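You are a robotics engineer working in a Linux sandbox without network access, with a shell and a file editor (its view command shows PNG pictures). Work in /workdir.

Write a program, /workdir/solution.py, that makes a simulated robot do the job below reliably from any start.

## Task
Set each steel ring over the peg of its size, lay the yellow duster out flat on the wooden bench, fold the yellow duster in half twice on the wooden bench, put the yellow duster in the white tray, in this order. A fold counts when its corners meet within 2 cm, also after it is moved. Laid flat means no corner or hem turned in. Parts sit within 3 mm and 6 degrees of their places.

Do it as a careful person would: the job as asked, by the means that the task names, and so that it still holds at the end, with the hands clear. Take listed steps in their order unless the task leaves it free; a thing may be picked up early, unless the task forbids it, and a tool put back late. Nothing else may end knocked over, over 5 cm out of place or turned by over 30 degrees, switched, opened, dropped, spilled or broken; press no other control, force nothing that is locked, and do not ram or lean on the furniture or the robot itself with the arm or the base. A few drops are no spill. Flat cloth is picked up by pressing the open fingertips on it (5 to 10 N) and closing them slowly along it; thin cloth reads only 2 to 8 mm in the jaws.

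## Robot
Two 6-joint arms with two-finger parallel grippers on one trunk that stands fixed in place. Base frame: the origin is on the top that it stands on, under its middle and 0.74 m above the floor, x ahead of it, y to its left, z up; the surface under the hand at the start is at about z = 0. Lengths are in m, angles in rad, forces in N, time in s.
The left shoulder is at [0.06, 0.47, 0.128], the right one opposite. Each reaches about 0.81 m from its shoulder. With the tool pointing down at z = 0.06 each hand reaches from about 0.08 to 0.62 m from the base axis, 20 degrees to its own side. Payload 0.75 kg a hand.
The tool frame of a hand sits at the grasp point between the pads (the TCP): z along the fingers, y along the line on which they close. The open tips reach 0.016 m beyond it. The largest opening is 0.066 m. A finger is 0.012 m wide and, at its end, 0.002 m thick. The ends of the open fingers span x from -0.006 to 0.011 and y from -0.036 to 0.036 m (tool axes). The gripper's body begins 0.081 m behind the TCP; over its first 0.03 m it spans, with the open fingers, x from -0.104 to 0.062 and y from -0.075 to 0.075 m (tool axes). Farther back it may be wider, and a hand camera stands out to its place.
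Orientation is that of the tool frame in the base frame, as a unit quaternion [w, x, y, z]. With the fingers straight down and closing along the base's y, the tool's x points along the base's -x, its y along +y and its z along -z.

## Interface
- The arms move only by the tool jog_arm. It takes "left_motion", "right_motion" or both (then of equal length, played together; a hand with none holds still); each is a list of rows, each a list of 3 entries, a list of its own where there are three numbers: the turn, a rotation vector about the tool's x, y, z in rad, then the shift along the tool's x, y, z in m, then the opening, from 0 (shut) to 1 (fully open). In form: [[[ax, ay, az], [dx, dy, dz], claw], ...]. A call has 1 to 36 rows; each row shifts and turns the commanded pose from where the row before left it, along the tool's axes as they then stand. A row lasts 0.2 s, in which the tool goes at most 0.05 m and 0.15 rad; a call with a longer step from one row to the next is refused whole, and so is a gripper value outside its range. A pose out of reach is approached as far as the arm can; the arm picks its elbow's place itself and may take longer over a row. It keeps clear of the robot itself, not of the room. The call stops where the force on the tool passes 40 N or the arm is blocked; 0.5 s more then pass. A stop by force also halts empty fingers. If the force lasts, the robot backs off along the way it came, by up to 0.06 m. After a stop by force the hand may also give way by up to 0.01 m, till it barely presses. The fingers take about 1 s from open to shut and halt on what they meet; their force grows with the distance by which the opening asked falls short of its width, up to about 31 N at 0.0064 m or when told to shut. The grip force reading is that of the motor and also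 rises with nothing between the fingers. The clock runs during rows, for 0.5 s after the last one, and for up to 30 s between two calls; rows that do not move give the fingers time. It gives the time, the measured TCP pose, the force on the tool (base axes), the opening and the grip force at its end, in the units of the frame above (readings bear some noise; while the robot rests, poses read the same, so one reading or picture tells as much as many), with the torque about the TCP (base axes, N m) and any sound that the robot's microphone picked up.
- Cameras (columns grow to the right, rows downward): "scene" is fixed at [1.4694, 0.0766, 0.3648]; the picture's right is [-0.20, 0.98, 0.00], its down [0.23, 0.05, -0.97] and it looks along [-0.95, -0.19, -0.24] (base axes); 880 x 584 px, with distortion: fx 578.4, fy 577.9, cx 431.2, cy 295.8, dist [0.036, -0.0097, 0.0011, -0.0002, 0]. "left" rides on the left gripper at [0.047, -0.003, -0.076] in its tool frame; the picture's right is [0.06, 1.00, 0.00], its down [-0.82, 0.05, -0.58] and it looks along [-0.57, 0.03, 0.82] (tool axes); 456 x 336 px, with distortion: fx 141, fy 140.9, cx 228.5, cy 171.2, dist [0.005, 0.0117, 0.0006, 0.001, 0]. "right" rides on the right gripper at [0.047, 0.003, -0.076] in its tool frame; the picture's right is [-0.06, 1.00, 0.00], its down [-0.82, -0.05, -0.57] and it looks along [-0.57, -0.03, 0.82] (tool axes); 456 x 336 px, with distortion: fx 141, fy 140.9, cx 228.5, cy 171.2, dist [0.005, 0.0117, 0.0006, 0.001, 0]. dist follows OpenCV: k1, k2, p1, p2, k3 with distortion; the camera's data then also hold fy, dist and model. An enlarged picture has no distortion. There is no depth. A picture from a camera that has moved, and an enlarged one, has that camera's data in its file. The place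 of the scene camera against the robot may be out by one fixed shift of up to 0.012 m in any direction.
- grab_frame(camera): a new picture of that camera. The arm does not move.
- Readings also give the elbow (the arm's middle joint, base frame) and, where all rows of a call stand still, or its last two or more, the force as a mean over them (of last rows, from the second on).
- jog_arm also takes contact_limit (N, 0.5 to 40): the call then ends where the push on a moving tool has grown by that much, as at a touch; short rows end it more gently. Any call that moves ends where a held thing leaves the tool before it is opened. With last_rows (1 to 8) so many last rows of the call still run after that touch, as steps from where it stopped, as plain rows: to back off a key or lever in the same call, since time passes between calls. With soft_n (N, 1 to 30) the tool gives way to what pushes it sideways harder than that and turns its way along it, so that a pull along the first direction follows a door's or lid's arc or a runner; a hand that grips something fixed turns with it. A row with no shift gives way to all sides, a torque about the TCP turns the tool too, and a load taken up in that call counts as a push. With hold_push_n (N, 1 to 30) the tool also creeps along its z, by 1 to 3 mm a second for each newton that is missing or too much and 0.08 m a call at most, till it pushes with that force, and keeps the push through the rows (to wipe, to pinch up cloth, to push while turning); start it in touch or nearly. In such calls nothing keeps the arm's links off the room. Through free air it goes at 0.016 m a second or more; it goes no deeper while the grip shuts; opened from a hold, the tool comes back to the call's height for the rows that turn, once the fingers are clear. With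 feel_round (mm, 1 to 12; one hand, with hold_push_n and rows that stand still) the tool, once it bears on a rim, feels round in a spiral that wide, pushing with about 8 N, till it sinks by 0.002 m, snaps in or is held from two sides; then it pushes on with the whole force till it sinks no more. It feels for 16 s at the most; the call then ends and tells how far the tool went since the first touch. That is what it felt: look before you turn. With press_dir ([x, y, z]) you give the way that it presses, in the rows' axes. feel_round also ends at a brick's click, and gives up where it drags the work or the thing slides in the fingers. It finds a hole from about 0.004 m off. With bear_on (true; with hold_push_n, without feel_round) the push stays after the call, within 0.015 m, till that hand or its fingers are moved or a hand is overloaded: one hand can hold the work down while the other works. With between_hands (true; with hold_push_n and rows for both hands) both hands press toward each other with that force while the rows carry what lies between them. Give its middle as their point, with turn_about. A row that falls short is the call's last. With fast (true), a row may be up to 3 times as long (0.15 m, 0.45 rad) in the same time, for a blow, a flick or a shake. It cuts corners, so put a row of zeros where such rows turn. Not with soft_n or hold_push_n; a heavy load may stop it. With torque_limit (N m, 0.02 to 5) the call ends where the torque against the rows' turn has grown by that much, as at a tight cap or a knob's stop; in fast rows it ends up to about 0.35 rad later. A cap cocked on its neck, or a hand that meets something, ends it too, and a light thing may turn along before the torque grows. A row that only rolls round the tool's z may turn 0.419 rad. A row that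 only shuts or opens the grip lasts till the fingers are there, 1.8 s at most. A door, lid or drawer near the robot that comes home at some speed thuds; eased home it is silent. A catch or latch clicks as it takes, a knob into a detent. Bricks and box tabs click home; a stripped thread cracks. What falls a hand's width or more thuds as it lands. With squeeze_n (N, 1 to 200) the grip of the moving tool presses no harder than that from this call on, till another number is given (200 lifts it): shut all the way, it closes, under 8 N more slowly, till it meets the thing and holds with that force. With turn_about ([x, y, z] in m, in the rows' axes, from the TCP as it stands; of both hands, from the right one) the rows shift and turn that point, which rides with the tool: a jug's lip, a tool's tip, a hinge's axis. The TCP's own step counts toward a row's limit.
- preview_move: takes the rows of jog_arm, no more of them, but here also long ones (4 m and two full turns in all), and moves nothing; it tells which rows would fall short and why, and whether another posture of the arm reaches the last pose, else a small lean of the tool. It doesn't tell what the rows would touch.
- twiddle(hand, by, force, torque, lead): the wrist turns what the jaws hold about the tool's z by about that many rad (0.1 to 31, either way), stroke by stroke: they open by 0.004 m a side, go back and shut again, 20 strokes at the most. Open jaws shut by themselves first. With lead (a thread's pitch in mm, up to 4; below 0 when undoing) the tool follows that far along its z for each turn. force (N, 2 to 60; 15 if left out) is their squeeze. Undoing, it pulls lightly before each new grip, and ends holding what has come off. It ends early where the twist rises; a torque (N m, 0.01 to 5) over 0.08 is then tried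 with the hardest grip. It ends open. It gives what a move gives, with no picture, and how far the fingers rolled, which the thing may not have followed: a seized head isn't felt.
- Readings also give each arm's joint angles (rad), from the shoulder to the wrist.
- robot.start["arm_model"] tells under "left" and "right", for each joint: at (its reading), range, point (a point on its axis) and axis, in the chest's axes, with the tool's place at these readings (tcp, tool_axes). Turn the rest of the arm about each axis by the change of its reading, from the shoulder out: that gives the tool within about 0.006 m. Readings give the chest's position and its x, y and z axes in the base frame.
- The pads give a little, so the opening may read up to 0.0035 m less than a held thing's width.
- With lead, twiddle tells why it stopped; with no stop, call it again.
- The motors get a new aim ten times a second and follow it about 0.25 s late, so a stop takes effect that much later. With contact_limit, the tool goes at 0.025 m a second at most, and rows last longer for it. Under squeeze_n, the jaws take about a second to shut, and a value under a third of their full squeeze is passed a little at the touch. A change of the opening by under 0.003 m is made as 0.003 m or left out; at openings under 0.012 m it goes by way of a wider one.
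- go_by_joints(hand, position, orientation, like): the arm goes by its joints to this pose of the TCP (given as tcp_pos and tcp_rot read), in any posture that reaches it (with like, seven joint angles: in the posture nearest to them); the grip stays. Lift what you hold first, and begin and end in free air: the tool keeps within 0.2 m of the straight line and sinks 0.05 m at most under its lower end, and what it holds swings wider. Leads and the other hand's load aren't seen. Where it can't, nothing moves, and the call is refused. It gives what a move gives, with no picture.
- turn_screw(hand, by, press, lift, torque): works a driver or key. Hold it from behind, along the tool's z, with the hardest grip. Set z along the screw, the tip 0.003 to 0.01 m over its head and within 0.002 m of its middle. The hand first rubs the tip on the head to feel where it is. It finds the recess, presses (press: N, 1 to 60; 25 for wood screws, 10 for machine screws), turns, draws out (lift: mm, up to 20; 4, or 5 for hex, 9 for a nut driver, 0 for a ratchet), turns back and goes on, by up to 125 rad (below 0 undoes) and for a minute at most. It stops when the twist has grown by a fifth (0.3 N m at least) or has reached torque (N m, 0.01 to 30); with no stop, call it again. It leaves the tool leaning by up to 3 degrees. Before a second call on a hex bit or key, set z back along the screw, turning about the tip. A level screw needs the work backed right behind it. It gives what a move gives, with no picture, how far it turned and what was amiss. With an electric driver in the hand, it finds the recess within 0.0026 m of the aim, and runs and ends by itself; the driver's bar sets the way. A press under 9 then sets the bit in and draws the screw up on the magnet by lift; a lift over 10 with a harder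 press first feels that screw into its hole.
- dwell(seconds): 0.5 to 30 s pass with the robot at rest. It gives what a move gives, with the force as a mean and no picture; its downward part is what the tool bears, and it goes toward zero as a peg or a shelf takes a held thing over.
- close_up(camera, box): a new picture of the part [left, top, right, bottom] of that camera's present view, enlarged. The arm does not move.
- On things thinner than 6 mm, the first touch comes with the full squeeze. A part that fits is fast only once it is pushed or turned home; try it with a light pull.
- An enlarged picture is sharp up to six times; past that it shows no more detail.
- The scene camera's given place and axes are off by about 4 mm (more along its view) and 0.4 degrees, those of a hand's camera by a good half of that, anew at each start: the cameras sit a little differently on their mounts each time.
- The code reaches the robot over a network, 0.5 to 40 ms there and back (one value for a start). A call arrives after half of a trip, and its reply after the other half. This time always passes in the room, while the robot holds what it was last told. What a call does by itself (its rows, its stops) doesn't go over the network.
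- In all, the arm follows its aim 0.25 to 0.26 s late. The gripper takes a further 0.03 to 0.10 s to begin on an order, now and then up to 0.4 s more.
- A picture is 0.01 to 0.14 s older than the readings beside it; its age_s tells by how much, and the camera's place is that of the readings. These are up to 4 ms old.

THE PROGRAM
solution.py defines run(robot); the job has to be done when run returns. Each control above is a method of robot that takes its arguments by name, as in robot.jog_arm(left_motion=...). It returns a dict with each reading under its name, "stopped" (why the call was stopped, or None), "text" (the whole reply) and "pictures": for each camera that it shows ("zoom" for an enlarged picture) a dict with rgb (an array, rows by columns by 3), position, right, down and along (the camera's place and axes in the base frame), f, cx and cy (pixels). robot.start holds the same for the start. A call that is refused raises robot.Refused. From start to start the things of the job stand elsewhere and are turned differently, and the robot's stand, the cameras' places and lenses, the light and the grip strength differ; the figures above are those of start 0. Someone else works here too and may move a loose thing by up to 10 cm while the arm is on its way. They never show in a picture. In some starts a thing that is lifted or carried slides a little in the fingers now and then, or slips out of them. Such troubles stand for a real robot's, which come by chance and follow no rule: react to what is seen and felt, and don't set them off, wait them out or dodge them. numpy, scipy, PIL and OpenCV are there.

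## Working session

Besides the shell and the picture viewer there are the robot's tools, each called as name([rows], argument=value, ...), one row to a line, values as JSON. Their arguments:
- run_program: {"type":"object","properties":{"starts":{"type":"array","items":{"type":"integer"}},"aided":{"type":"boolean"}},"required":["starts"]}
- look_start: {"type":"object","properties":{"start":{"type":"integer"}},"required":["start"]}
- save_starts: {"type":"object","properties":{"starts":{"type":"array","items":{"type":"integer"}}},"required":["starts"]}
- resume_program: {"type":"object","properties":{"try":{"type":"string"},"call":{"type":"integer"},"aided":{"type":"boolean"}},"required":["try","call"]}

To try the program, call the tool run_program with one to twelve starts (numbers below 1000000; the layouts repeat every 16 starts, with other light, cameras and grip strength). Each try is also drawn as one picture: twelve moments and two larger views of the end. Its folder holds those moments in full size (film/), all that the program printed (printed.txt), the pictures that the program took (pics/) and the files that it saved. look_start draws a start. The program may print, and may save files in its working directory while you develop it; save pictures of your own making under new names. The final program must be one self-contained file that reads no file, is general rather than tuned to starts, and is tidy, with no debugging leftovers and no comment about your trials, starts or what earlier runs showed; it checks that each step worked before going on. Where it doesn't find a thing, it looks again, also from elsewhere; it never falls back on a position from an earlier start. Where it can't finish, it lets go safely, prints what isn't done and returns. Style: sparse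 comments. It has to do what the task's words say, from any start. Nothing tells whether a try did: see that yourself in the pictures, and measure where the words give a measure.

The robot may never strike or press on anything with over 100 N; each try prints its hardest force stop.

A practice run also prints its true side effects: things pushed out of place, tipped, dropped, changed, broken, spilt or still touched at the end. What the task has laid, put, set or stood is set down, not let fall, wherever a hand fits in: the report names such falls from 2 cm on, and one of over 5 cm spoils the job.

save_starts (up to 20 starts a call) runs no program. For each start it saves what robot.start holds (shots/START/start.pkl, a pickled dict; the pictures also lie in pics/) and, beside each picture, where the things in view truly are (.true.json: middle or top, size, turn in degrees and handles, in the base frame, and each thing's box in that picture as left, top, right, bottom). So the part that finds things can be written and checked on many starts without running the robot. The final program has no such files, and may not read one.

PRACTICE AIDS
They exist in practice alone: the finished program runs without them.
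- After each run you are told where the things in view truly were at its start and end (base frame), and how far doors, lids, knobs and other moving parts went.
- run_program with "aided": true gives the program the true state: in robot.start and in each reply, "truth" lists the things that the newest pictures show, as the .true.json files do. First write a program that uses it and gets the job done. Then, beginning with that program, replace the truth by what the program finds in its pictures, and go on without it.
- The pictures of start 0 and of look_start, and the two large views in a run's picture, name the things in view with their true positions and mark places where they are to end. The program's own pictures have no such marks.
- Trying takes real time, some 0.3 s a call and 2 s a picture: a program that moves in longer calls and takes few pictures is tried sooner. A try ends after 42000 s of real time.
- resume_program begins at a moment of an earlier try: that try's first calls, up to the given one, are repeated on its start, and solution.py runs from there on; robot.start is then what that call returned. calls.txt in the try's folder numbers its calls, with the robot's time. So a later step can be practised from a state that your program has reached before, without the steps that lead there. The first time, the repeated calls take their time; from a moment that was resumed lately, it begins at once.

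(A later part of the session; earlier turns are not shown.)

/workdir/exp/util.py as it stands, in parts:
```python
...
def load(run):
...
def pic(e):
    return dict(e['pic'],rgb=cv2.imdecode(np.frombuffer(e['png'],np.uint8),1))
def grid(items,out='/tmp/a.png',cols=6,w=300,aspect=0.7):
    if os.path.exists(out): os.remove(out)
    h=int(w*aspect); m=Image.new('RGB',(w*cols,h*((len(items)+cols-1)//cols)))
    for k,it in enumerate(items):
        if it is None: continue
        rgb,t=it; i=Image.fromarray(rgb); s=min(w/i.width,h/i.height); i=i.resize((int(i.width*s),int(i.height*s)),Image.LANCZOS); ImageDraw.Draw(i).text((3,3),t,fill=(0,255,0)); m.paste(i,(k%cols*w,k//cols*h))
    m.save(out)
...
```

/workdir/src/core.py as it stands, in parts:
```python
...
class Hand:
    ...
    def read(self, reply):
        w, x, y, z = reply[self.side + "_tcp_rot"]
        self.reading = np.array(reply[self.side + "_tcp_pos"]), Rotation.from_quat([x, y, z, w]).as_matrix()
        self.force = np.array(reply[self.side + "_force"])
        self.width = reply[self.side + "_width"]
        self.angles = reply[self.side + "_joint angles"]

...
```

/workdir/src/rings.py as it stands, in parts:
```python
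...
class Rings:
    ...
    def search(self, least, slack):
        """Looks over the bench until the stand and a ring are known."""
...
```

run_program(starts=[176,177,178,179,184,185,186,187,188,189,190,191], aided=true)

```text
start 176: the program ran to its end; ended at 712 s after 569 calls; force stops 0; side effects: none; picture: runs/031_start176/film.png
truly, at the start (base frame, m): eight millimetre setting ring middle [0.262, -0.141, 0.007], turned -117.0 degrees; twelve millimetre setting ring middle [0.474, -0.058, 0.007], turned 151.0 degrees; sixteen millimetre setting ring middle [0.505, -0.175, 0.017], turned 74.0 degrees; twenty millimetre setting ring middle [0.585, 0.052, 0.007], turned -152.0 degrees; twenty-four millimetre setting ring middle [0.37, -0.119, 0.017], turned 113.0 degrees; thirty millimetre setting ring middle [0.652, -0.19, 0.017], turned 75.0 degrees; yellow duster middle [0.49, 0.115, 0.019], its own corners [[0.46, 0.045, 0.001], [0.412, 0.153, 0.001], [0.454, 0.189, 0.001], [0.581, 0.144, 0.001]], 23% lying open; wooden bench top [0.335, -0.05, 0.0], turned 90.0 degrees; white tray top [0.584, 0.359, 0.003], turned 91.0 degrees; blue t-shirt middle [0.338, -0.522, 0.044], its own corners (two of the hem, then the upper outer ends) [[0.33, -0.428, 0.003], [0.356, -0.532, 0.002], [0.209, -0.441, 0.012], [0.397, -0.453, 0.001]], the middle of its top edge [0.306, -0.632, 0.005], 12% lying open; duster tray middle [0.584, 0.359, 0.011], turned 91.0 degrees; ring stand middle [0.53, -0.3, 0.027], turned 90.0 degrees
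truly, at the end (base frame, m): eight millimetre setting ring middle [0.663, -0.3, 0.033], turned -162.0 degrees; twelve millimetre setting ring middle [0.622, -0.3, 0.033], turned 113.0 degrees; sixteen millimetre setting ring middle [0.577, -0.3, 0.033], turned 60.0 degrees; twenty millimetre setting ring middle [0.526, -0.3, 0.033], turned 133.0 degrees; twenty-four millimetre setting ring middle [0.471, -0.3, 0.033], turned 86.0 degrees; thirty millimetre setting ring middle [0.41, -0.3, 0.033], turned 76.0 degrees; yellow duster middle [0.599, 0.359, 0.01], its own corners [[0.535, 0.276, 0.005], [0.535, 0.284, 0.014], [0.555, 0.286, 0.008], [0.531, 0.311, 0.025]], 26% lying open; wooden bench top [0.335, -0.05, 0.0], turned 90.0 degrees; white tray top [0.584, 0.359, 0.003], turned 91.0 degrees; duster tray middle [0.584, 0.359, 0.011], turned 91.0 degrees; blue t-shirt middle [0.338, -0.522, 0.044], its own corners (two of the hem, then the upper outer ends) [[0.33, -0.428, 0.003], [0.356, -0.532, 0.002], [0.209, -0.441, 0.012], [0.397, -0.453, 0.001]], the middle of its top edge [0.306, -0.632, 0.005], 12% lying open; ring stand middle [0.529, -0.3, 0.027], turned 90.0 degrees; red kit board middle [0.53, -0.22, 0.008], turned 90.0 degrees; beige kit board middle [0.395, 0.17, -0.189], turned 90.0 degrees; square column middle [0.495, 0.327, -0.31], turned 90.0 degrees

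start 177: the program ran to its end; ended at 516 s after 434 calls; force stops 0; side effects: none; picture: runs/031_start177/film.png
truly, at the start (base frame, m): eight millimetre setting ring middle [0.706, -0.071, 0.007], turned -20.0 degrees; twelve millimetre setting ring middle [0.714, -0.162, 0.007], turned 120.0 degrees; sixteen millimetre setting ring middle [0.546, -0.191, 0.017], turned -34.0 degrees; twenty millimetre setting ring middle [0.369, -0.235, 0.017], turned 174.0 degrees; twenty-four millimetre setting ring middle [0.433, -0.091, 0.013], turned -27.0 degrees; thirty millimetre setting ring middle [0.617, -0.052, 0.007], turned -29.0 degrees; yellow duster middle [0.513, 0.066, 0.019], its own corners [[0.511, -0.01, 0.002], [0.43, 0.081, 0.004], [0.46, 0.119, 0.001], [0.616, 0.117, 0.001]], 27% lying open; wooden bench top [0.335, -0.05, 0.0], turned 90.0 degrees; white tray top [0.585, 0.37, 0.003], turned 90.0 degrees; blue t-shirt middle [0.338, -0.522, 0.044], its own corners (two of the hem, then the upper outer ends) [[0.33, -0.428, 0.003], [0.356, -0.532, 0.002], [0.209, -0.441, 0.012], [0.397, -0.453, 0.001]], the middle of its top edge [0.306, -0.632, 0.005], 12% lying open; ring stand middle [0.53, -0.3, 0.027], turned 90.0 degrees; duster tray middle [0.585, 0.37, 0.011], turned 90.0 degrees
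truly, at the end (base frame, m): eight millimetre setting ring middle [0.664, -0.3, 0.033], turned -28.0 degrees; twelve millimetre setting ring middle [0.623, -0.3, 0.033], turned 134.0 degrees; sixteen millimetre setting ring middle [0.577, -0.3, 0.033], turned -41.0 degrees; twenty millimetre setting ring middle [0.527, -0.3, 0.033], turned 139.0 degrees; twenty-four millimetre setting ring middle [0.472, -0.299, 0.033], turned -95.0 degrees; thirty millimetre setting ring middle [0.411, -0.3, 0.033], turned -39.0 degrees; yellow duster middle [0.596, 0.385, 0.008], its own corners [[0.537, 0.302, 0.005], [0.535, 0.305, 0.005], [0.536, 0.312, 0.016], [0.536, 0.309, 0.006]], 25% lying open; wooden bench top [0.335, -0.05, 0.0], turned 90.0 degrees; white tray top [0.585, 0.37, 0.003], turned 90.0 degrees; duster tray middle [0.585, 0.37, 0.011], turned 90.0 degrees; blue t-shirt middle [0.338, -0.522, 0.044], its own corners (two of the hem, then the upper outer ends) [[0.33, -0.428, 0.003], [0.356, -0.532, 0.002], [0.209, -0.441, 0.012], [0.397, -0.453, 0.001]], the middle of its top edge [0.306, -0.632, 0.005], 12% lying open; ring stand middle [0.53, -0.3, 0.027], turned 90.0 degrees; red kit board middle [0.53, -0.22, 0.008], turned 90.0 degrees

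start 178: the program ran to its end; ended at 873 s after 641 calls; force stops 37, the hardest at 62 N; side effects: gauge duster is still touched; picture: runs/031_start178/film.png
truly, at the start (base frame, m): eight millimetre setting ring middle [0.318, -0.146, 0.007], turned 92.0 degrees; twelve millimetre setting ring middle [0.398, -0.037, 0.007], turned 13.0 degrees; sixteen millimetre setting ring middle [0.528, -0.225, 0.017], turned 167.0 degrees; twenty millimetre setting ring middle [0.564, 0.032, 0.007], turned -179.0 degrees; twenty-four millimetre setting ring middle [0.322, -0.228, 0.007], turned 113.0 degrees; thirty millimetre setting ring middle [0.643, -0.116, 0.017], turned 28.0 degrees; yellow duster middle [0.515, 0.15, 0.019], its own corners [[0.504, 0.07, 0.001], [0.43, 0.158, 0.001], [0.437, 0.196, 0.002], [0.581, 0.164, 0.001]], 26% lying open; wooden bench top [0.335, -0.05, 0.0], turned 90.0 degrees; white tray top [0.601, 0.35, 0.003], turned 88.0 degrees; duster tray middle [0.601, 0.35, 0.011], turned 88.0 degrees; red kit board middle [0.53, -0.22, 0.008], turned 90.0 degrees; ring stand middle [0.53, -0.3, 0.027], turned 90.0 degrees
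truly, at the end (base frame, m): eight millimetre setting ring middle [0.664, -0.299, 0.033], turned 60.0 degrees; twelve millimetre setting ring middle [0.623, -0.299, 0.033], turned -30.0 degrees; sixteen millimetre setting ring middle [0.577, -0.299, 0.033], turned 153.0 degrees; twenty millimetre setting ring middle [0.527, -0.299, 0.033], turned 155.0 degrees; twenty-four millimetre setting ring middle [0.472, -0.299, 0.033], turned 92.0 degrees; thirty millimetre setting ring middle [0.41, -0.299, 0.033], turned 23.0 degrees; yellow duster middle [0.36, 0.425, 0.007], its own corners [[0.314, 0.304, 0.001], [0.318, 0.309, 0.007], [0.281, 0.553, 0.004], [0.281, 0.552, 0.003]], 39% lying open; wooden bench top [0.335, -0.05, 0.0], turned 90.0 degrees; white tray top [0.601, 0.35, 0.003], turned 88.0 degrees; plated test nut middle [0.41, 0.395, -0.183], turned 90.0 degrees; plated test nut middle [0.41, 0.46, -0.183], turned 90.0 degrees; hardened washer middle [0.48, 0.39, -0.18], turned 90.0 degrees; hardened washer middle [0.48, 0.325, -0.18], turned 90.0 degrees; duster tray middle [0.601, 0.35, 0.011], turned 88.0 degrees; hardened washer middle [0.48, 0.455, -0.18], turned 90.0 degrees; blue t-shirt middle [0.338, -0.522, 0.044], its own corners (two of the hem, then the upper outer ends) [[0.33, -0.428, 0.003], [0.356, -0.532, 0.002], [0.209, -0.441, 0.012], [0.397, -0.453, 0.001]], the middle of its top edge [0.306, -0.632, 0.005], 12% lying open

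start 179: the program ran to its end; ended at 494 s after 400 calls; force stops 4, the hardest at 40 N; side effects: none; picture: runs/031_start179/film.png
truly, at the start (base frame, m): eight millimetre setting ring middle [0.412, -0.162, 0.017], turned -168.0 degrees; twelve millimetre setting ring middle [0.309, -0.157, 0.007], turned -54.0 degrees; sixteen millimetre setting ring middle [0.501, -0.196, 0.017], turned 138.0 degrees; twenty millimetre setting ring middle [0.386, -0.215, 0.017], turned 16.0 degrees; twenty-four millimetre setting ring middle [0.61, -0.133, 0.017], turned -127.0 degrees; thirty millimetre setting ring middle [0.486, -0.066, 0.007], turned -170.0 degrees; yellow duster middle [0.55, 0.092, 0.018], its own corners [[0.541, 0.021, 0.001], [0.464, 0.101, 0.013], [0.48, 0.149, 0.008], [0.614, 0.119, 0.001]], 26% lying open; wooden bench top [0.335, -0.05, 0.0], turned 90.0 degrees; white tray top [0.603, 0.338, 0.003], turned 88.0 degrees; duster tray middle [0.603, 0.338, 0.011], turned 88.0 degrees; red kit board middle [0.53, -0.22, 0.008], turned 90.0 degrees; ring stand middle [0.53, -0.3, 0.027], turned 90.0 degrees; bolt jig middle [0.465, 0.17, -0.177], turned 90.0 degrees; beige kit board middle [0.395, 0.17, -0.189], turned 90.0 degrees
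truly, at the end (base frame, m): eight millimetre setting ring middle [0.664, -0.299, 0.033], turned 164.0 degrees; twelve millimetre setting ring middle [0.623, -0.299, 0.033], turned -87.0 degrees; sixteen millimetre setting ring middle [0.577, -0.3, 0.033], turned 124.0 degrees; twenty millimetre setting ring middle [0.527, -0.299, 0.033], turned -2.0 degrees; twenty-four millimetre setting ring middle [0.471, -0.299, 0.033], turned -135.0 degrees; thirty millimetre setting ring middle [0.41, -0.3, 0.033], turned 173.0 degrees; yellow duster middle [0.595, 0.324, 0.015], its own corners [[0.513, 0.378, 0.006], [0.518, 0.374, 0.009], [0.516, 0.383, 0.005], [0.514, 0.373, 0.005]], 20% lying open; wooden bench top [0.335, -0.05, 0.0], turned 90.0 degrees; white tray top [0.603, 0.338, 0.003], turned 88.0 degrees; duster tray middle [0.603, 0.338, 0.011], turned 88.0 degrees; blue t-shirt middle [0.338, -0.522, 0.044], its own corners (two of the hem, then the upper outer ends) [[0.33, -0.428, 0.003], [0.356, -0.532, 0.002], [0.209, -0.441, 0.012], [0.397, -0.453, 0.001]], the middle of its top edge [0.306, -0.632, 0.005], 12% lying open; ring stand middle [0.53, -0.3, 0.027], turned 90.0 degrees; hardened washer middle [0.48, 0.325, -0.18], turned 90.0 degrees; hardened washer middle [0.48, 0.39, -0.18], turned 90.0 degrees; bolt jig middle [0.465, 0.17, -0.177], turned 90.0 degrees; red kit board middle [0.53, -0.22, 0.008], turned 90.0 degrees

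start 184: the program ran to its end; ended at 866 s after 678 calls; force stops 0; side effects: gauge duster is still touched; picture: runs/031_start184/film.png
truly, at the start (base frame, m): eight millimetre setting ring middle [0.689, -0.174, 0.017], turned 74.0 degrees; twelve millimetre setting ring middle [0.619, -0.003, 0.007], turned -25.0 degrees; sixteen millimetre setting ring middle [0.577, -0.184, 0.017], turned 68.0 degrees; twenty millimetre setting ring middle [0.438, -0.135, 0.017], turned -77.0 degrees; twenty-four millimetre setting ring middle [0.337, -0.156, 0.007], turned 20.0 degrees; thirty millimetre setting ring middle [0.396, -0.036, 0.007], turned -158.0 degrees; yellow duster middle [0.453, 0.097, 0.018], its own corners [[0.439, 0.032, 0.001], [0.391, 0.107, 0.001], [0.389, 0.165, 0.001], [0.525, 0.106, 0.001]], 24% lying open; wooden bench top [0.335, -0.05, 0.0], turned 90.0 degrees; white tray top [0.601, 0.358, 0.003], turned 94.0 degrees; blue t-shirt middle [0.338, -0.522, 0.044], its own corners (two of the hem, then the upper outer ends) [[0.33, -0.428, 0.003], [0.356, -0.532, 0.002], [0.209, -0.441, 0.012], [0.397, -0.453, 0.001]], the middle of its top edge [0.306, -0.632, 0.005], 12% lying open; duster tray middle [0.601, 0.358, 0.011], turned 94.0 degrees; ring stand middle [0.53, -0.3, 0.027], turned 90.0 degrees
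truly, at the end (base frame, m): eight millimetre setting ring middle [0.659, -0.302, 0.033], turned 60.0 degrees; twelve millimetre setting ring middle [0.619, -0.301, 0.033], turned -48.0 degrees; sixteen millimetre setting ring middle [0.574, -0.301, 0.033], turned 57.0 degrees; twenty millimetre setting ring middle [0.523, -0.3, 0.033], turned -101.0 degrees; twenty-four millimetre setting ring middle [0.468, -0.3, 0.033], turned 14.0 degrees; thirty millimetre setting ring middle [0.407, -0.299, 0.033], turned 175.0 degrees; yellow duster middle [0.35, 0.428, 0.002], its own corners [[0.279, 0.28, 0.003], [0.279, 0.571, 0.0], [0.288, 0.575, -0.011], [0.283, 0.282, 0.001]], 52% lying open; wooden bench top [0.335, -0.05, 0.0], turned 90.0 degrees; white tray top [0.601, 0.358, 0.003], turned 94.0 degrees; plated test nut middle [0.41, 0.46, -0.183], turned 90.0 degrees; hardened washer middle [0.48, 0.455, -0.18], turned 90.0 degrees; plated test nut middle [0.41, 0.395, -0.183], turned 90.0 degrees; blue t-shirt middle [0.338, -0.522, 0.044], its own corners (two of the hem, then the upper outer ends) [[0.33, -0.428, 0.003], [0.356, -0.532, 0.002], [0.209, -0.441, 0.012], [0.397, -0.453, 0.001]], the middle of its top edge [0.306, -0.632, 0.005], 12% lying open; hardened washer middle [0.48, 0.39, -0.18], turned 90.0 degrees; ring stand middle [0.526, -0.301, 0.027], turned 89.0 degrees; hardened washer middle [0.48, 0.325, -0.18], turned 90.0 degrees

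start 185: the program ran to its end; ended at 653 s after 536 calls; force stops 0; side effects: none; picture: runs/031_start185/film.png
truly, at the start (base frame, m): eight millimetre setting ring middle [0.493, 0.039, 0.007], turned -57.0 degrees; twelve millimetre setting ring middle [0.39, 0.089, 0.007], turned -12.0 degrees; sixteen millimetre setting ring middle [0.496, -0.118, 0.017], turned 165.0 degrees; twenty millimetre setting ring middle [0.261, -0.034, 0.007], turned 90.0 degrees; twenty-four millimetre setting ring middle [0.346, -0.029, 0.013], turned -42.0 degrees; thirty millimetre setting ring middle [0.648, 0.038, 0.007], turned 31.0 degrees; yellow duster middle [0.5, 0.184, 0.018], its own corners [[0.486, 0.109, 0.001], [0.41, 0.197, 0.001], [0.433, 0.237, 0.003], [0.566, 0.216, 0.003]], 27% lying open; wooden bench top [0.335, 0.05, 0.0], turned 90.0 degrees; white tray top [0.597, 0.468, 0.003], turned 91.0 degrees; blue t-shirt middle [0.338, -0.422, 0.044], its own corners (two of the hem, then the upper outer ends) [[0.33, -0.328, 0.003], [0.356, -0.432, 0.002], [0.209, -0.341, 0.012], [0.397, -0.353, 0.001]], the middle of its top edge [0.306, -0.532, 0.005], 12% lying open; ring stand middle [0.53, -0.2, 0.027], turned 90.0 degrees; duster tray middle [0.597, 0.468, 0.011], turned 91.0 degrees; red kit board middle [0.53, -0.12, 0.008], turned 90.0 degrees
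truly, at the end (base frame, m): eight millimetre setting ring middle [0.663, -0.2, 0.033], turned -79.0 degrees; twelve millimetre setting ring middle [0.622, -0.2, 0.033], turned -47.0 degrees; sixteen millimetre setting ring middle [0.577, -0.2, 0.033], turned 160.0 degrees; twenty millimetre setting ring middle [0.527, -0.2, 0.033], turned 64.0 degrees; twenty-four millimetre setting ring middle [0.471, -0.2, 0.033], turned -14.0 degrees; thirty millimetre setting ring middle [0.41, -0.2, 0.033], turned -26.0 degrees; yellow duster middle [0.614, 0.476, 0.01], its own corners [[0.555, 0.399, 0.009], [0.551, 0.419, 0.008], [0.547, 0.393, 0.005], [0.546, 0.399, 0.013]], 26% lying open; wooden bench top [0.335, 0.05, 0.0], turned 90.0 degrees; white tray top [0.597, 0.468, 0.003], turned 91.0 degrees; duster tray middle [0.597, 0.468, 0.011], turned 91.0 degrees; blue t-shirt middle [0.338, -0.422, 0.044], its own corners (two of the hem, then the upper outer ends) [[0.33, -0.328, 0.003], [0.356, -0.432, 0.002], [0.209, -0.341, 0.012], [0.397, -0.353, 0.001]], the middle of its top edge [0.306, -0.532, 0.005], 12% lying open; hardened washer middle [0.48, 0.425, -0.18], turned 90.0 degrees; hardened washer middle [0.48, 0.49, -0.18], turned 90.0 degrees; ring stand middle [0.529, -0.2, 0.027], turned 90.0 degrees; hardened washer middle [0.48, 0.555, -0.18], turned 90.0 degrees; bolt jig middle [0.465, 0.27, -0.177], turned 90.0 degrees

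start 186: the program ran to its end; ended at 904 s after 710 calls; force stops 7, the hardest at 52 N; side effects: none; picture: runs/031_start186/film.png
truly, at the start (base frame, m): eight millimetre setting ring middle [0.617, -0.219, 0.017], turned 170.0 degrees; twelve millimetre setting ring middle [0.701, -0.162, 0.015], turned -145.0 degrees; sixteen millimetre setting ring middle [0.492, -0.186, 0.017], turned 7.0 degrees; twenty millimetre setting ring middle [0.33, -0.255, 0.007], turned -155.0 degrees; twenty-four millimetre setting ring middle [0.42, -0.089, 0.013], turned -69.0 degrees; thirty millimetre setting ring middle [0.563, -0.113, 0.017], turned 1.0 degrees; yellow duster middle [0.546, 0.135, 0.018], its own corners [[0.55, 0.053, 0.001], [0.462, 0.133, 0.005], [0.462, 0.184, 0.001], [0.656, 0.185, 0.001]], 28% lying open; wooden bench top [0.335, -0.05, 0.0], turned 90.0 degrees; white tray top [0.595, 0.389, 0.003], turned 91.0 degrees; red kit board middle [0.53, -0.22, 0.008], turned 90.0 degrees; ring stand middle [0.53, -0.3, 0.027], turned 90.0 degrees
truly, at the end (base frame, m): eight millimetre setting ring middle [0.664, -0.299, 0.033], turned 151.0 degrees; twelve millimetre setting ring middle [0.623, -0.3, 0.033], turned -117.0 degrees; sixteen millimetre setting ring middle [0.578, -0.299, 0.033], turned -11.0 degrees; twenty millimetre setting ring middle [0.527, -0.299, 0.033], turned -166.0 degrees; twenty-four millimetre setting ring middle [0.472, -0.299, 0.033], turned -132.0 degrees; thirty millimetre setting ring middle [0.41, -0.299, 0.033], turned -8.0 degrees; yellow duster middle [0.348, 0.346, 0.004], its own corners [[0.299, 0.275, 0.003], [0.278, 0.277, 0.001], [0.282, 0.271, 0.001], [0.277, 0.285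, 0.01]], 26% lying open; wooden bench top [0.335, -0.05, 0.0], turned 90.0 degrees; white tray top [0.595, 0.389, 0.003], turned 91.0 degrees; duster tray middle [0.595, 0.389, 0.011], turned 91.0 degrees; blue t-shirt middle [0.338, -0.522, 0.044], its own corners (two of the hem, then the upper outer ends) [[0.33, -0.428, 0.003], [0.356, -0.532, 0.002], [0.209, -0.441, 0.012], [0.397, -0.453, 0.001]], the middle of its top edge [0.306, -0.632, 0.005], 12% lying open; beige kit board middle [0.395, 0.17, -0.189], turned 90.0 degrees; ring stand middle [0.53, -0.3, 0.027], turned 90.0 degrees; red kit board middle [0.53, -0.22, 0.008], turned 90.0 degrees; window cover middle [0.048, 0.375, -0.18], turned 90.0 degrees; grey kit board middle [0.088, 0.17, -0.189], turned 90.0 degrees

start 187: the program ran to its end; ended at 815 s after 648 calls; force stops 0; side effects: none; picture: runs/031_start187/film.png
truly, at the start (base frame, m): eight millimetre setting ring middle [0.322, -0.122, 0.007], turned -8.0 degrees; twelve millimetre setting ring middle [0.732, -0.222, 0.007], turned -33.0 degrees; sixteen millimetre setting ring middle [0.519, -0.2, 0.017], turned 149.0 degrees; twenty millimetre setting ring middle [0.425, -0.09, 0.013], turned 9.0 degrees; twenty-four millimetre setting ring middle [0.335, -0.227, 0.007], turned 82.0 degrees; thirty millimetre setting ring middle [0.565, -0.123, 0.017], turned -40.0 degrees; yellow duster middle [0.577, 0.086, 0.02], its own corners [[0.571, 0.008, 0.001], [0.49, 0.099, 0.001], [0.506, 0.135, 0.002], [0.693, 0.12, 0.001]], 26% lying open; wooden bench top [0.335, -0.05, 0.0], turned 90.0 degrees; white tray top [0.585, 0.354, 0.003], turned 93.0 degrees; blue t-shirt middle [0.338, -0.522, 0.044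], its own corners (two of the hem, then the upper outer ends) [[0.33, -0.428, 0.003], [0.356, -0.532, 0.002], [0.209, -0.441, 0.012], [0.397, -0.453, 0.001]], the middle of its top edge [0.306, -0.632, 0.005], 12% lying open; duster tray middle [0.585, 0.354, 0.011], turned 93.0 degrees
truly, at the end (base frame, m): eight millimetre setting ring middle [0.663, -0.3, 0.033], turned -44.0 degrees; twelve millimetre setting ring middle [0.622, -0.3, 0.033], turned -31.0 degrees; sixteen millimetre setting ring middle [0.577, -0.299, 0.033], turned 143.0 degrees; twenty millimetre setting ring middle [0.527, -0.299, 0.033], turned -69.0 degrees; twenty-four millimetre setting ring middle [0.471, -0.299, 0.033], turned 74.0 degrees; thirty millimetre setting ring middle [0.41, -0.299, 0.033], turned -49.0 degrees; yellow duster middle [0.589, 0.332, 0.011], its own corners [[0.511, 0.384, 0.01], [0.519, 0.385, 0.012], [0.506, 0.393, 0.005], [0.505, 0.394, 0.006]], 23% lying open; wooden bench top [0.335, -0.05, 0.0], turned 90.0 degrees; white tray top [0.585, 0.354, 0.003], turned 93.0 degrees; duster tray middle [0.585, 0.354, 0.011], turned 93.0 degrees; blue t-shirt middle [0.338, -0.522, 0.044], its own corners (two of the hem, then the upper outer ends) [[0.33, -0.428, 0.003], [0.356, -0.532, 0.002], [0.209, -0.441, 0.012], [0.397, -0.453, 0.001]], the middle of its top edge [0.306, -0.632, 0.005], 12% lying open; ring stand middle [0.529, -0.3, 0.027], turned 90.0 degrees; red kit board middle [0.53, -0.22, 0.008], turned 90.0 degrees; square column middle [0.495, 0.327, -0.31], turned 90.0 degrees

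start 188: the program ran to its end; ended at 823 s after 633 calls; force stops 0; side effects: gauge duster is still touched; picture: runs/031_start188/film.png
truly, at the start (base frame, m): eight millimetre setting ring middle [0.429, -0.027, 0.007], turned -119.0 degrees; twelve millimetre setting ring middle [0.63, 0.045, 0.007], turned 92.0 degrees; sixteen millimetre setting ring middle [0.521, -0.179, 0.017], turned 81.0 degrees; twenty millimetre setting ring middle [0.585, -0.12, 0.017], turned -15.0 degrees; twenty-four millimetre setting ring middle [0.344, -0.142, 0.012], turned -121.0 degrees; thirty millimetre setting ring middle [0.672, -0.122, 0.017], turned 50.0 degrees; yellow duster middle [0.523, 0.072, 0.019], its own corners [[0.488, -0.007, 0.001], [0.443, 0.092, 0.001], [0.465, 0.134, 0.001], [0.634, 0.114, 0.001]], 26% lying open; wooden bench top [0.335, -0.05, 0.0], turned 90.0 degrees; white tray top [0.599, 0.338, 0.003], turned 82.0 degrees; red kit board middle [0.53, -0.22, 0.008], turned 90.0 degrees; ring stand middle [0.53, -0.3, 0.027], turned 90.0 degrees; duster tray middle [0.599, 0.338, 0.011], turned 82.0 degrees; beige kit board middle [0.395, 0.17, -0.189], turned 90.0 degrees
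truly, at the end (base frame, m): eight millimetre setting ring middle [0.663, -0.3, 0.033], turned -162.0 degrees; twelve millimetre setting ring middle [0.623, -0.3, 0.033], turned 17.0 degrees; sixteen millimetre setting ring middle [0.577, -0.299, 0.033], turned 65.0 degrees; twenty millimetre setting ring middle [0.526, -0.3, 0.033], turned -26.0 degrees; twenty-four millimetre setting ring middle [0.471, -0.3, 0.033], turned -109.0 degrees; thirty millimetre setting ring middle [0.41, -0.3, 0.033], turned 47.0 degrees; yellow duster middle [0.238, 0.179, 0.021], its own corners [[0.267, 0.171, 0.001], [0.187, 0.045, 0.001], [0.313, 0.083, 0.009], [0.247, 0.297, 0.098]], 40% lying open; wooden bench top [0.335, -0.05, 0.0], turned 90.0 degrees; white tray top [0.599, 0.338, 0.003], turned 82.0 degrees; blue t-shirt middle [0.338, -0.522, 0.044], its own corners (two of the hem, then the upper outer ends) [[0.33, -0.428, 0.003], [0.356, -0.532, 0.002], [0.209, -0.441, 0.012], [0.397, -0.453, 0.001]], the middle of its top edge [0.306, -0.632, 0.005], 12% lying open; ring stand middle [0.529, -0.3, 0.027], turned 90.0 degrees; red kit board middle [0.53, -0.22, 0.008], turned 90.0 degrees; duster tray middle [0.599, 0.338, 0.011], turned 82.0 degrees; beige kit board middle [0.395, 0.17, -0.189], turned 90.0 degrees

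start 189: the program ran to its end; ended at 778 s after 634 calls; force stops 0; side effects: none; picture: runs/031_start189/film.png
truly, at the start (base frame, m): eight millimetre setting ring middle [0.417, 0.012, 0.007], turned 128.0 degrees; twelve millimetre setting ring middle [0.721, -0.246, 0.007], turned -90.0 degrees; sixteen millimetre setting ring middle [0.533, -0.176, 0.017], turned 77.0 degrees; twenty millimetre setting ring middle [0.494, -0.094, 0.014], turned -52.0 degrees; twenty-four millimetre setting ring middle [0.385, -0.172, 0.017], turned -85.0 degrees; thirty millimetre setting ring middle [0.698, -0.084, 0.012], turned 14.0 degrees; yellow duster middle [0.528, 0.116, 0.02], its own corners [[0.525, 0.03, 0.001], [0.444, 0.125, 0.007], [0.457, 0.183, 0.001], [0.647, 0.145, 0.001]], 28% lying open; wooden bench top [0.335, -0.05, 0.0], turned 90.0 degrees; white tray top [0.608, 0.392, 0.003], turned 93.0 degrees; blue t-shirt middle [0.338, -0.522, 0.044], its own corners (two of the hem, then the upper outer ends) [[0.33, -0.428, 0.003], [0.356, -0.532, 0.002], [0.209, -0.441, 0.012], [0.397, -0.453, 0.001]], the middle of its top edge [0.306, -0.632, 0.005], 12% lying open; ring stand middle [0.53, -0.3, 0.027], turned 90.0 degrees
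truly, at the end (base frame, m): eight millimetre setting ring middle [0.663, -0.299, 0.033], turned 104.0 degrees; twelve millimetre setting ring middle [0.622, -0.3, 0.033], turned -91.0 degrees; sixteen millimetre setting ring middle [0.577, -0.299, 0.033], turned 64.0 degrees; twenty millimetre setting ring middle [0.526, -0.3, 0.033], turned -71.0 degrees; twenty-four millimetre setting ring middle [0.471, -0.3, 0.033], turned -101.0 degrees; thirty millimetre setting ring middle [0.41, -0.299, 0.033], turned 26.0 degrees; yellow duster middle [0.613, 0.395, 0.009], its own corners [[0.563, 0.314, 0.01], [0.583, 0.347, 0.006], [0.561, 0.305, 0.01], [0.558, 0.309, 0.01]], 25% lying open; wooden bench top [0.335, -0.05, 0.0], turned 90.0 degrees; white tray top [0.608, 0.392, 0.003], turned 93.0 degrees; duster tray middle [0.608, 0.392, 0.011], turned 93.0 degrees; blue t-shirt middle [0.338, -0.522, 0.044], its own corners (two of the hem, then the upper outer ends) [[0.33, -0.428, 0.003], [0.356, -0.532, 0.002], [0.209, -0.441, 0.012], [0.397, -0.453, 0.001]], the middle of its top edge [0.306, -0.632, 0.005], 12% lying open; ring stand middle [0.529, -0.3, 0.027], turned 90.0 degrees; hardened washer middle [0.48, 0.325, -0.18], turned 90.0 degrees; hardened washer middle [0.48, 0.39, -0.18], turned 90.0 degrees; red kit board middle [0.53, -0.22, 0.008], turned 90.0 degrees; hardened washer middle [0.48, 0.455, -0.18], turned 90.0 degrees

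start 190: the program ran to its end; ended at 532 s after 458 calls; force stops 0; side effects: none; picture: runs/031_start190/film.png
truly, at the start (base frame, m): eight millimetre setting ring middle [0.54, -0.145, 0.017], turned -155.0 degrees; twelve millimetre setting ring middle [0.642, -0.208, 0.017], turned -24.0 degrees; sixteen millimetre setting ring middle [0.498, -0.23, 0.017], turned 156.0 degrees; twenty millimetre setting ring middle [0.367, 0.023, 0.007], turned -55.0 degrees; twenty-four millimetre setting ring middle [0.35, -0.134, 0.013], turned 123.0 degrees; thirty millimetre setting ring middle [0.471, -0.135, 0.017], turned -32.0 degrees; yellow duster middle [0.528, 0.117, 0.017], its own corners [[0.508, 0.049, 0.002], [0.454, 0.151, 0.001], [0.464, 0.201, 0.001], [0.628, 0.136, 0.001]], 26% lying open; wooden bench top [0.335, -0.05, 0.0], turned 90.0 degrees; white tray top [0.59, 0.344, 0.003], turned 86.0 degrees; blue t-shirt middle [0.338, -0.522, 0.044], its own corners (two of the hem, then the upper outer ends) [[0.33, -0.428, 0.003], [0.356, -0.532, 0.002], [0.209, -0.441, 0.012], [0.397, -0.453, 0.001]], the middle of its top edge [0.306, -0.632, 0.005], 12% lying open; duster tray middle [0.59, 0.344, 0.011], turned 86.0 degrees; ring stand middle [0.53, -0.3, 0.027], turned 90.0 degrees
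truly, at the end (base frame, m): eight millimetre setting ring middle [0.664, -0.299, 0.033], turned -163.0 degrees; twelve millimetre setting ring middle [0.623, -0.299, 0.033], turned -32.0 degrees; sixteen millimetre setting ring middle [0.577, -0.299, 0.033], turned 151.0 degrees; twenty millimetre setting ring middle [0.527, -0.299, 0.033], turned -93.0 degrees; twenty-four millimetre setting ring middle [0.472, -0.299, 0.033], turned 138.0 degrees; thirty millimetre setting ring middle [0.41, -0.299, 0.033], turned -44.0 degrees; yellow duster middle [0.596, 0.353, 0.01], its own corners [[0.518, 0.285, 0.013], [0.514, 0.29, 0.005], [0.52, 0.297, 0.011], [0.567, 0.324, 0.009]], 25% lying open; wooden bench top [0.335, -0.05, 0.0], turned 90.0 degrees; white tray top [0.59, 0.344, 0.003], turned 86.0 degrees; duster tray middle [0.59, 0.344, 0.011], turned 86.0 degrees; blue t-shirt middle [0.338, -0.522, 0.044], its own corners (two of the hem, then the upper outer ends) [[0.33, -0.428, 0.003], [0.356, -0.532, 0.002], [0.209, -0.441, 0.012], [0.397, -0.453, 0.001]], the middle of its top edge [0.306, -0.632, 0.005], 12% lying open; ring stand middle [0.53, -0.299, 0.027], turned 90.0 degrees; red kit board middle [0.53, -0.22, 0.008], turned 90.0 degrees; square column middle [0.495, 0.327, -0.31], turned 90.0 degrees

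start 191: the program ran to its end; ended at 606 s after 495 calls; force stops 0; side effects: none; picture: runs/031_start191/film.png
truly, at the start (base frame, m): eight millimetre setting ring middle [0.391, 0.006, 0.007], turned 153.0 degrees; twelve millimetre setting ring middle [0.468, -0.186, 0.017], turned 3.0 degrees; sixteen millimetre setting ring middle [0.551, -0.22, 0.017], turned 150.0 degrees; twenty millimetre setting ring middle [0.669, 0.032, 0.007], turned 9.0 degrees; twenty-four millimetre setting ring middle [0.332, -0.129, 0.007], turned -159.0 degrees; thirty millimetre setting ring middle [0.677, -0.144, 0.017], turned 74.0 degrees; yellow duster middle [0.527, 0.134, 0.019], its own corners [[0.506, 0.065, 0.001], [0.448, 0.158, 0.001], [0.458, 0.189, 0.003], [0.602, 0.148, 0.001]], 25% lying open; wooden bench top [0.335, -0.05, 0.0], turned 90.0 degrees; white tray top [0.6, 0.351, 0.003], turned 84.0 degrees; blue t-shirt middle [0.338, -0.522, 0.044], its own corners (two of the hem, then the upper outer ends) [[0.33, -0.428, 0.003], [0.356, -0.532, 0.002], [0.209, -0.441, 0.012], [0.397, -0.453, 0.001]], the middle of its top edge [0.306, -0.632, 0.005], 12% lying open; duster tray middle [0.6, 0.351, 0.011], turned 84.0 degrees; ring stand middle [0.53, -0.3, 0.027], turned 90.0 degrees
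truly, at the end (base frame, m): eight millimetre setting ring middle [0.658, -0.302, 0.033], turned 111.0 degrees; twelve millimetre setting ring middle [0.618, -0.302, 0.034], turned 12.0 degrees; sixteen millimetre setting ring middle [0.572, -0.302, 0.035], turned 148.0 degrees; twenty millimetre setting ring middle [0.521, -0.302, 0.036], turned -114.0 degrees; twenty-four millimetre setting ring middle [0.466, -0.302, 0.037], turned -179.0 degrees; thirty millimetre setting ring middle [0.405, -0.301, 0.038], turned 77.0 degrees; yellow duster middle [0.587, 0.338, 0.012], its own corners [[0.508, 0.398, 0.01], [0.512, 0.386, 0.013], [0.511, 0.403, 0.005], [0.518, 0.403, 0.006]], 23% lying open; wooden bench top [0.335, -0.05, 0.0], turned 90.0 degrees; white tray top [0.6, 0.351, 0.003], turned 84.0 degrees; duster tray middle [0.6, 0.351, 0.011], turned 84.0 degrees; blue t-shirt middle [0.338, -0.522, 0.044], its own corners (two of the hem, then the upper outer ends) [[0.33, -0.428, 0.003], [0.356, -0.532, 0.002], [0.209, -0.441, 0.012], [0.397, -0.453, 0.001]], the middle of its top edge [0.306, -0.632, 0.005], 12% lying open; ring stand middle [0.524, -0.302, 0.03], turned 90.0 degrees; red kit board middle [0.527, -0.22, 0.008], turned 90.0 degrees; square column middle [0.495, 0.327, -0.31], turned 90.0 degrees
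```

```bash
cd /workdir; python3 exp/seq.py runs/031_* | cut -c1-600; for s in 176 177 178 179 184 185 186 187 188 189 190 191; do echo "== $s $(grep '^V' runs/031_start$s/log.txt | sed "s/'//g; s/aside: 0.072, //; s/, slack.*//")"; grep -E "^(PINCH fold2|PACKET|DUSTER down fold2|REJECT|SLIDE 2 mended|Trace)" runs/031_start$s/log.txt | sed 's/sides \[.*//; s/open 0\.[0-9]*//; s/leeway.*//; s/, /,/g' | cut -c1-200; done
```

```text
176 S6 .23 q short .3 <t where it was> .3 q short .36 q t! t a ii .74 p ii .98 i .0 F .5{4,14} .49{14,15} G1.8 .27{34} i .26{29} .27{30} S2.7 .26{40} DONE@712
     
177 S6 .27 qta ii .99 F .51{6,16} .49{7,24} G1.8 .25{22} i .25{11} .27{10} S3.2 .25{14} DONE@515
     
178 S6 .26 qta ii .99 F .5{7,20} .5{7,29} G27.0 <rm was held up> .49{7,42} .5{7,35} G25.9 <rm was held up> .5{7,32} G25.9 <rm was held up> .5{7,32} m .27 q t <d corner shows> .49 p ii .99 i .98 F .47{6,7} .45{5,6} G26.3 <rm was held up> <not to be seen> .45{5,7}
179 S6 .26 q! qta ii .99 F .49{8,14} .49{8,9} G26.1 <rm was held up> .49{6,8} G2.1 .27{11} i .24{10} S3.9 .2{10} DONE@494
     
184 S6 .24 q! qta i .51 q short .18 q short .26 q short .29 q short .32 p ii .57 p ii .79 p p! p ii .9 i .9 p ii .83 p ii .98 F .5{5,11} .51{4,14}
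185 S6 .27 q t <d corner shows> .46 qta ii .99 p ii .98 F .5{5,12} .5{5,11} G1.7 .26{12} i .26{11} .25{11} S2.7 .26{26} DONE@653
     
186 S6 .28 qta ii .98 F .51{19,23} .49{24,26} G26.3 <rm was held up> .49{24,26} G27.0 <rm was held up> .46{22,23} m .38 q short .34 q t <d corner shows> .59 qta ii .98 i .99 p i .99 F .5{8,14} .52{8,20} G1.8 .26{31} i .26{25}
187 S6 .26 qta ii .98 F .51{17,21} .49{20,21} G1.7 .32{192} m .36 qta ii .0 i .0 F .5{5,8} .49{7,9} G2.0 .27{15} i .26{11} S2.5 .23{17} DONE@815
     
188 S6 .27 qta! a ii .49 q short .23 q short .33 q short .37 p ii .37 qta! a ii .79 q t <t where it was> .45 q t <d corner shows> .39 m .18 q! <t where it was> .2 q short .45 q
189 S6 .28 q! q short .32 qta ii .83 p ii .98 p ii .98 F .49{3,7} .49{3,10} G1.9 .24{43} i .26{45} .26{45} S2.6 .25{47} DONE@778
     
190 S6 .26 qta ii .99 F .5{10,11} .49{10,12} G8.7 .27{53} i .26{61} .26{61} S2.7 .25{63} DONE@531
     
191 S6 .25 q t! <[0.28 0.1 0. ]> .43 qta ii .99 i .99 F .51{6,10} .48{5,8} G1.9 .26{9} i .25{9} S4.0 .23{19} DONE@605
     
== 176 V {jut: 0.018, roll: -1.55, down2: level, land: 0.014, direct: 0
PINCH fold2 left 60 held [ 72.1 -24.5   0. ] w 1.8 OK
PACKET fold2 mid own [[285,275,1],[278,285,9],[305,373,127],[287,396,128]] spread 175  top 0.144
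DUSTER down fold2  top 0.031 own [[284,275,1],[280,285,10],[310,288,3],[280,291,21]] 
PACKET tidy laid own [[284,275,1],[280,285,10],[309,288,4],[278,295,18]] spread 35  top 0.024 excess [13,2,7,3,1,0,3,-1,2,0,1] 
PACKET tidy ironed own [[278,273,1],[275,283,9],[298,283,3],[273,294,14]] spread 29  top 0.024 excess [14,3,4,4,1,2,2,3,4,4,-2] 
SLIDE 2 mended [-1.8 -0.2  0.2] tips [314.9  72.6   1.5] F [-3.3  7.3  4.6] own [[248,23,1],[245,33,10],[268,33,3],[243,44,16]]
PACKET tidy slid own [[248,23,1],[245,33,9],[268,33,3],[242,44,14]] spread 30  top 0.024 excess [15,3,5,4,1,1,2] 
PACKET stow up own [[253,29,1],[253,37,9],[276,38,3],[255,62,21]] spread 39  top 0.032
PACKET check stowed own [[535,276,5],[535,284,14],[555,286,8],[531,311,25]] spread 41  top 0.037 excess [26,43,2] 
== 177 V {jut: 0.022, roll: -1.7, down2: level, land: 0.014, direct: 0
PINCH fold2 left 60 held [ 72.1 -29.6   0. ] w 1.8 OK
PACKET fold2 mid own [[286,278,2],[288,285,1],[296,454,144],[283,433,136]] spread 226  top 0.15
DUSTER down fold2  top 0.034 own [[286,277,1],[289,285,1],[291,284,25],[294,285,3]] 
PACKET tidy laid own [[286,277,1],[288,285,1],[291,286,21],[292,285,2]] spread 22  top 0.021 excess [2,4,4,5,7,5,4,1,-2,1,0] 
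PACKET tidy ironed own [[282,277,2],[285,284,1],[283,278,10],[281,283,2]] spread 11  top 0.016 excess [1,1,2,4,5,4,3,3,0,3,-1] 
SLIDE 2 mended [-0.9 -0.8  1.7] tips [310.5  81.3   0.1] F [-2.4  7.   4.4] own [[243,34,2],[245,41,1],[243,36,10],[242,40,2]]
PACKET tidy slid own [[243,34,2],[245,41,1],[243,36,10],[242,41,2]] spread 10  top 0.016 excess [2,1,1,2,3,3,4] 
PACKET stow up own [[255,39,2],[255,47,1],[255,45,9],[253,47,2]] spread 9  top 0.038
PACKET check stowed own [[537,302,5],[535,305,5],[536,312,16],[536,309,6]] spread 15  top 0.028 excess [6,1,1] 
== 178 V {jut: 0.026, roll: -1.55, down2: axial, land: 0.018, direct: 0
PINCH fold2 left 60 held [ 72.9 -29.    0. ] w 27.0 OK
PINCH fold2 left 60 held [ 72.  -31.4   0. ] w 25.9 OK
PINCH fold2 left 60 held [ 71.6 -32.8   0. ] w 25.9 OK
PINCH fold2 left 60 held [ 73.3 -28.1   0. ] w 26.3 OK
== 179 V {jut: 0.018, roll: -1.7, down2: level, land: 0.018, direct: 0.035
PINCH fold2 left 60 held [ 73.3 -14.7   0. ] w 26.1 OK
PINCH fold2 left 60 held [ 74.7 -15.7   0. ] w 2.1 OK
PACKET fold2 mid own [[279,393,141],[281,409,140],[282,278,1],[283,281,9]] spread 191  top 0.148
DUSTER down fold2  top 0.037 own [[287,267,8],[292,270,12],[282,277,1],[282,278,2]] 
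PACKET tidy laid own [[283,267,3],[287,272,5],[282,278,1],[281,277,2]] spread 11  top 0.014 excess [3,4,5,3,5,3,4,1,6,3,0] 
PACKET tidy ironed own [[278,267,2],[280,268,4],[277,276,1],[276,277,1]] spread 10  top 0.014 excess [2,3,4,3,5,3,3,4,7,6,-2] 
PACKET stow up own [[287,272,4],[291,278,5],[285,277,1],[284,279,1]] spread 8  top 0.036
PACKET check stowed own [[513,378,6],[518,374,9],[516,383,5],[514,373,5]] spread 10  top 0.035 excess [30,22,26] 
== 184 V {jut: 0.022, roll: -1.55, down2: level, land: 0.014, direct: 0
== 185 V {jut: 0.026, roll: -1.7, down2: axial, land: 0.014, direct: 0
PINCH fold2 left 60 held [ 74.4 -22.    0. ] w 1.7 OK
PACKET fold2 mid own [[281,521,151],[293,550,139],[288,378,2],[285,385,10]] spread 220  top 0.151
DUSTER down fold2  top 0.038 own [[290,374,13],[292,383,11],[288,377,2],[285,384,10]] 
PACKET tidy laid own [[289,374,5],[286,386,4],[288,378,1],[283,381,4]] spread 12  top 0.031 excess [6,1,4,5,6,4,5,-1,2,1,1] 
PACKET tidy ironed own [[284,372,4],[280,383,4],[283,375,1],[279,379,4]] spread 12  top 0.029 excess [3,2,2,5,8,3,5,4,3,5,-2] 
SLIDE 2 mended [0.5 0.  1.2] tips [331.3 175.   -0.7] F [-3.6  7.2  3.5] own [[263,125,5],[260,136,4],[263,128,1],[258,132,4]]
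PACKET tidy slid own [[263,125,4],[260,136,4],[263,128,1],[258,132,3]] spread 11  top 0.029 excess [3,2,2,2,6,1,3] 
PACKET stow up own [[272,135,6],[272,153,4],[268,134,1],[266,138,6]] spread 20  top 0.038
PACKET check stowed own [[555,399,9],[551,419,8],[547,393,5],[546,399,13]] spread 26  top 0.037 excess [24,30,2] 
== 186 V {jut: 0.018, roll: -1.55, down2: level, land: 0.018, direct: 0
PINCH fold2 left 60 held [ 72.5 -26.9   0. ] w 26.3 OK
PINCH fold2 left 60 held [ 73.3 -26.7   0. ] w 27.0 OK
PINCH fold2 left 60 held [ 72.7 -23.4   0. ] w 1.8 OK
PACKET fold2 mid own [[298,381,133],[284,281,1],[288,274,1],[295,397,120]] spread 171  top 0.148
DUSTER down fold2  top 0.037 own [[317,282,3],[285,280,1],[288,274,1],[305,296,5]] 
PACKET tidy laid own [[316,283,5],[285,280,2],[288,274,1],[304,296,3]] spread 31  top 0.024 excess [8,22,5,2,0,2,1,-1,2,-1,-1] 
PACKET tidy ironed own [[299,275,3],[278,277,1],[282,271,1],[277,285,10]] spread 25  top 0.024 excess [4,1,3,2,1,2,-3,4,4,3,-4] 
== 187 V {jut: 0.022, roll: -1.7, down2: level, land: 0.018, direct: 0.035
PINCH fold2 left 60 held [ 70.4 -30.1   0. ] w 1.7 OK
PACKET fold2 mid own [[299,274,8],[287,290,2],[262,542,22],[310,459,105]] spread 271  top 0.136
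DUSTER down fold2  top 0.04 own [[299,274,7],[287,290,2],[249,460,1],[302,294,7]] 
PINCH fold2 left 60 held [ 71.9 -28.3   0. ] w 2.0 OK
PACKET fold2 mid own [[280,444,139],[288,450,137],[284,283,1],[277,279,1]] spread 219  top 0.145
DUSTER down fold2  top 0.038 own [[279,290,20],[282,293,27],[284,283,1],[278,279,1]] 
PACKET tidy laid own [[281,286,6],[283,289,12],[284,283,1],[278,279,1]] spread 16  top 0.023 excess [6,4,1,4,1,3,3,-3,0,-2,4] 
PACKET tidy ironed own [[274,288,6],[276,288,8],[278,282,1],[273,279,1]] spread 12  top 0.022 excess [7,1,-1,3,1,3,3,1,0,3,1] 
PACKET stow up own [[279,291,5],[283,295,7],[280,286,1],[276,285,1]] spread 14  top 0.034
PACKET check stowed own [[511,384,10],[519,385,12],[506,393,5],[505,394,6]] spread 18  top 0.041 excess [10,20,3] 
== 188 V {jut: 0.026, roll: -1.55, down2: axial, land: 0.014, direct: 0
== 189 V {jut: 0.018, roll: -1.7, down2: level, land: 0.014, direct: 0
PINCH fold2 left 60 held [ 73.9 -21.7   0. ] w 1.9 OK
PACKET fold2 mid own [[279,412,141],[305,381,111],[277,274,7],[278,278,6]] spread 192  top 0.146
DUSTER down fold2  top 0.032 own [[285,280,11],[305,306,2],[278,274,8],[278,278,6]] 
PACKET tidy laid own [[282,280,15],[305,307,2],[278,274,8],[278,278,6]] spread 43  top 0.02 excess [0,4,1,-2,0,0,3,-1,0,-1,0] 
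PACKET tidy ironed own [[276,276,6],[302,308,2],[275,271,5],[274,276,4]] spread 46  top 0.014 excess [1,3,-2,0,0,3,0,1,2,2,-1] 
SLIDE 2 mended [-1.8 -0.4  0.4] tips [363.7  84.    2.1] F [-2.7  6.6  4.7] own [[289,40,6],[315,72,2],[288,35,5],[287,40,4]]
PACKET tidy slid own [[288,42,6],[315,72,2],[288,36,5],[287,41,4]] spread 45  top 0.014 excess [3,2,-3,0,-2,2,0] 
PACKET stow up own [[301,51,6],[325,82,2],[297,46,6],[297,50,4]] spread 46  top 0.038
PACKET check stowed own [[563,314,10],[583,347,6],[561,305,10],[558,309,10]] spread 48  top 0.033 excess [7,4,2] 
== 190 V {jut: 0.022, roll: -1.55, down2: level, land: 0.018, direct: 0
PINCH fold2 left 60 held [ 76.8 -23.7   0. ] w 8.7 OK
PACKET fold2 mid own [[281,278,12],[282,284,1],[279,436,142],[298,383,104]] spread 207  top 0.144
DUSTER down fold2  top 0.038 own [[282,278,12],[282,283,1],[289,286,32],[321,317,12]] 
PACKET tidy laid own [[281,280,11],[282,284,1],[286,284,10],[320,317,7]] spread 54  top 0.018 excess [1,3,2,2,3,5,3,-1,1,-2,1] 
PACKET tidy ironed own [[273,274,8],[275,278,1],[275,278,8],[317,317,3]] spread 62  top 0.018 excess [2,1,0,3,3,5,1,6,5,2,-1] 
SLIDE 2 mended [-1.1  0.1  0.8] tips [302.2  70.4   0.8] F [-2.1  8.9  4.8] own [[236,22,8],[237,26,1],[237,25,8],[279,64,1]]
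PACKET tidy slid own [[236,22,8],[237,27,1],[237,26,8],[279,65,3]] spread 61  top 0.018 excess [1,2,0,1,0,3,0] 
PACKET stow up own [[244,34,5],[244,41,1],[245,42,5],[290,75,6]] spread 62  top 0.039
PACKET check stowed own [[518,285,13],[514,290,5],[520,297,11],[567,324,9]] spread 63  top 0.03 excess [11,1,2] 
== 191 V {jut: 0.026, roll: -1.7, down2: level, land: 0.018, direct: 0.035
PINCH fold2 left 60 held [ 71.3 -23.1   0. ] w 1.9 OK
PACKET fold2 mid own [[278,437,142],[300,463,124],[287,284,1],[285,288,4]] spread 218  top 0.143
DUSTER down fold2  top 0.04 own [[287,277,15],[293,314,40],[287,283,1],[287,286,4]] 
PACKET tidy laid own [[284,277,4],[290,283,8],[287,284,1],[285,285,1]] spread 9  top 0.019 excess [6,0,1,7,3,5,3,1,5,5,1] 
PACKET tidy ironed own [[281,277,3],[282,282,10],[284,284,1],[282,285,1]] spread 9  top 0.017 excess [1,1,1,7,4,6,3,3,6,7,-1] 
PACKET stow up own [[290,276,6],[294,285,11],[293,279,1],[292,281,1]] spread 12  top 0.035
PACKET check stowed own [[508,398,10],[512,386,13],[511,403,5],[518,403,6]] spread 19  top 0.033 excess [3,4,4] 
```

```bash
cd /workdir && python3 - <<'E'
exec(open('exp/util.py').read().split("if __name__")[0])
import re
items=[]
for s in (176,186,189,190,177,179,185,187,191):
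    L=load(f'031_start{s}')
    k=max(i for i,e in enumerate(L) if e['tag']=='edge round')
    row=[(pic(e)['rgb'],f"{s}:{e['n']} {e['tag']}") for e in L[k:] if re.search('^(edge shut|packet mid|mid fold2|down fold2|packet laid|zoom ironed)',e['tag'])][:6]
    items+=row+[None]*(6-len(row))
grid(items[:24],cols=6,w=330); grid(items[24:],out='/tmp/b.png',cols=6,w=330)
E
```

```text
(no output)
```

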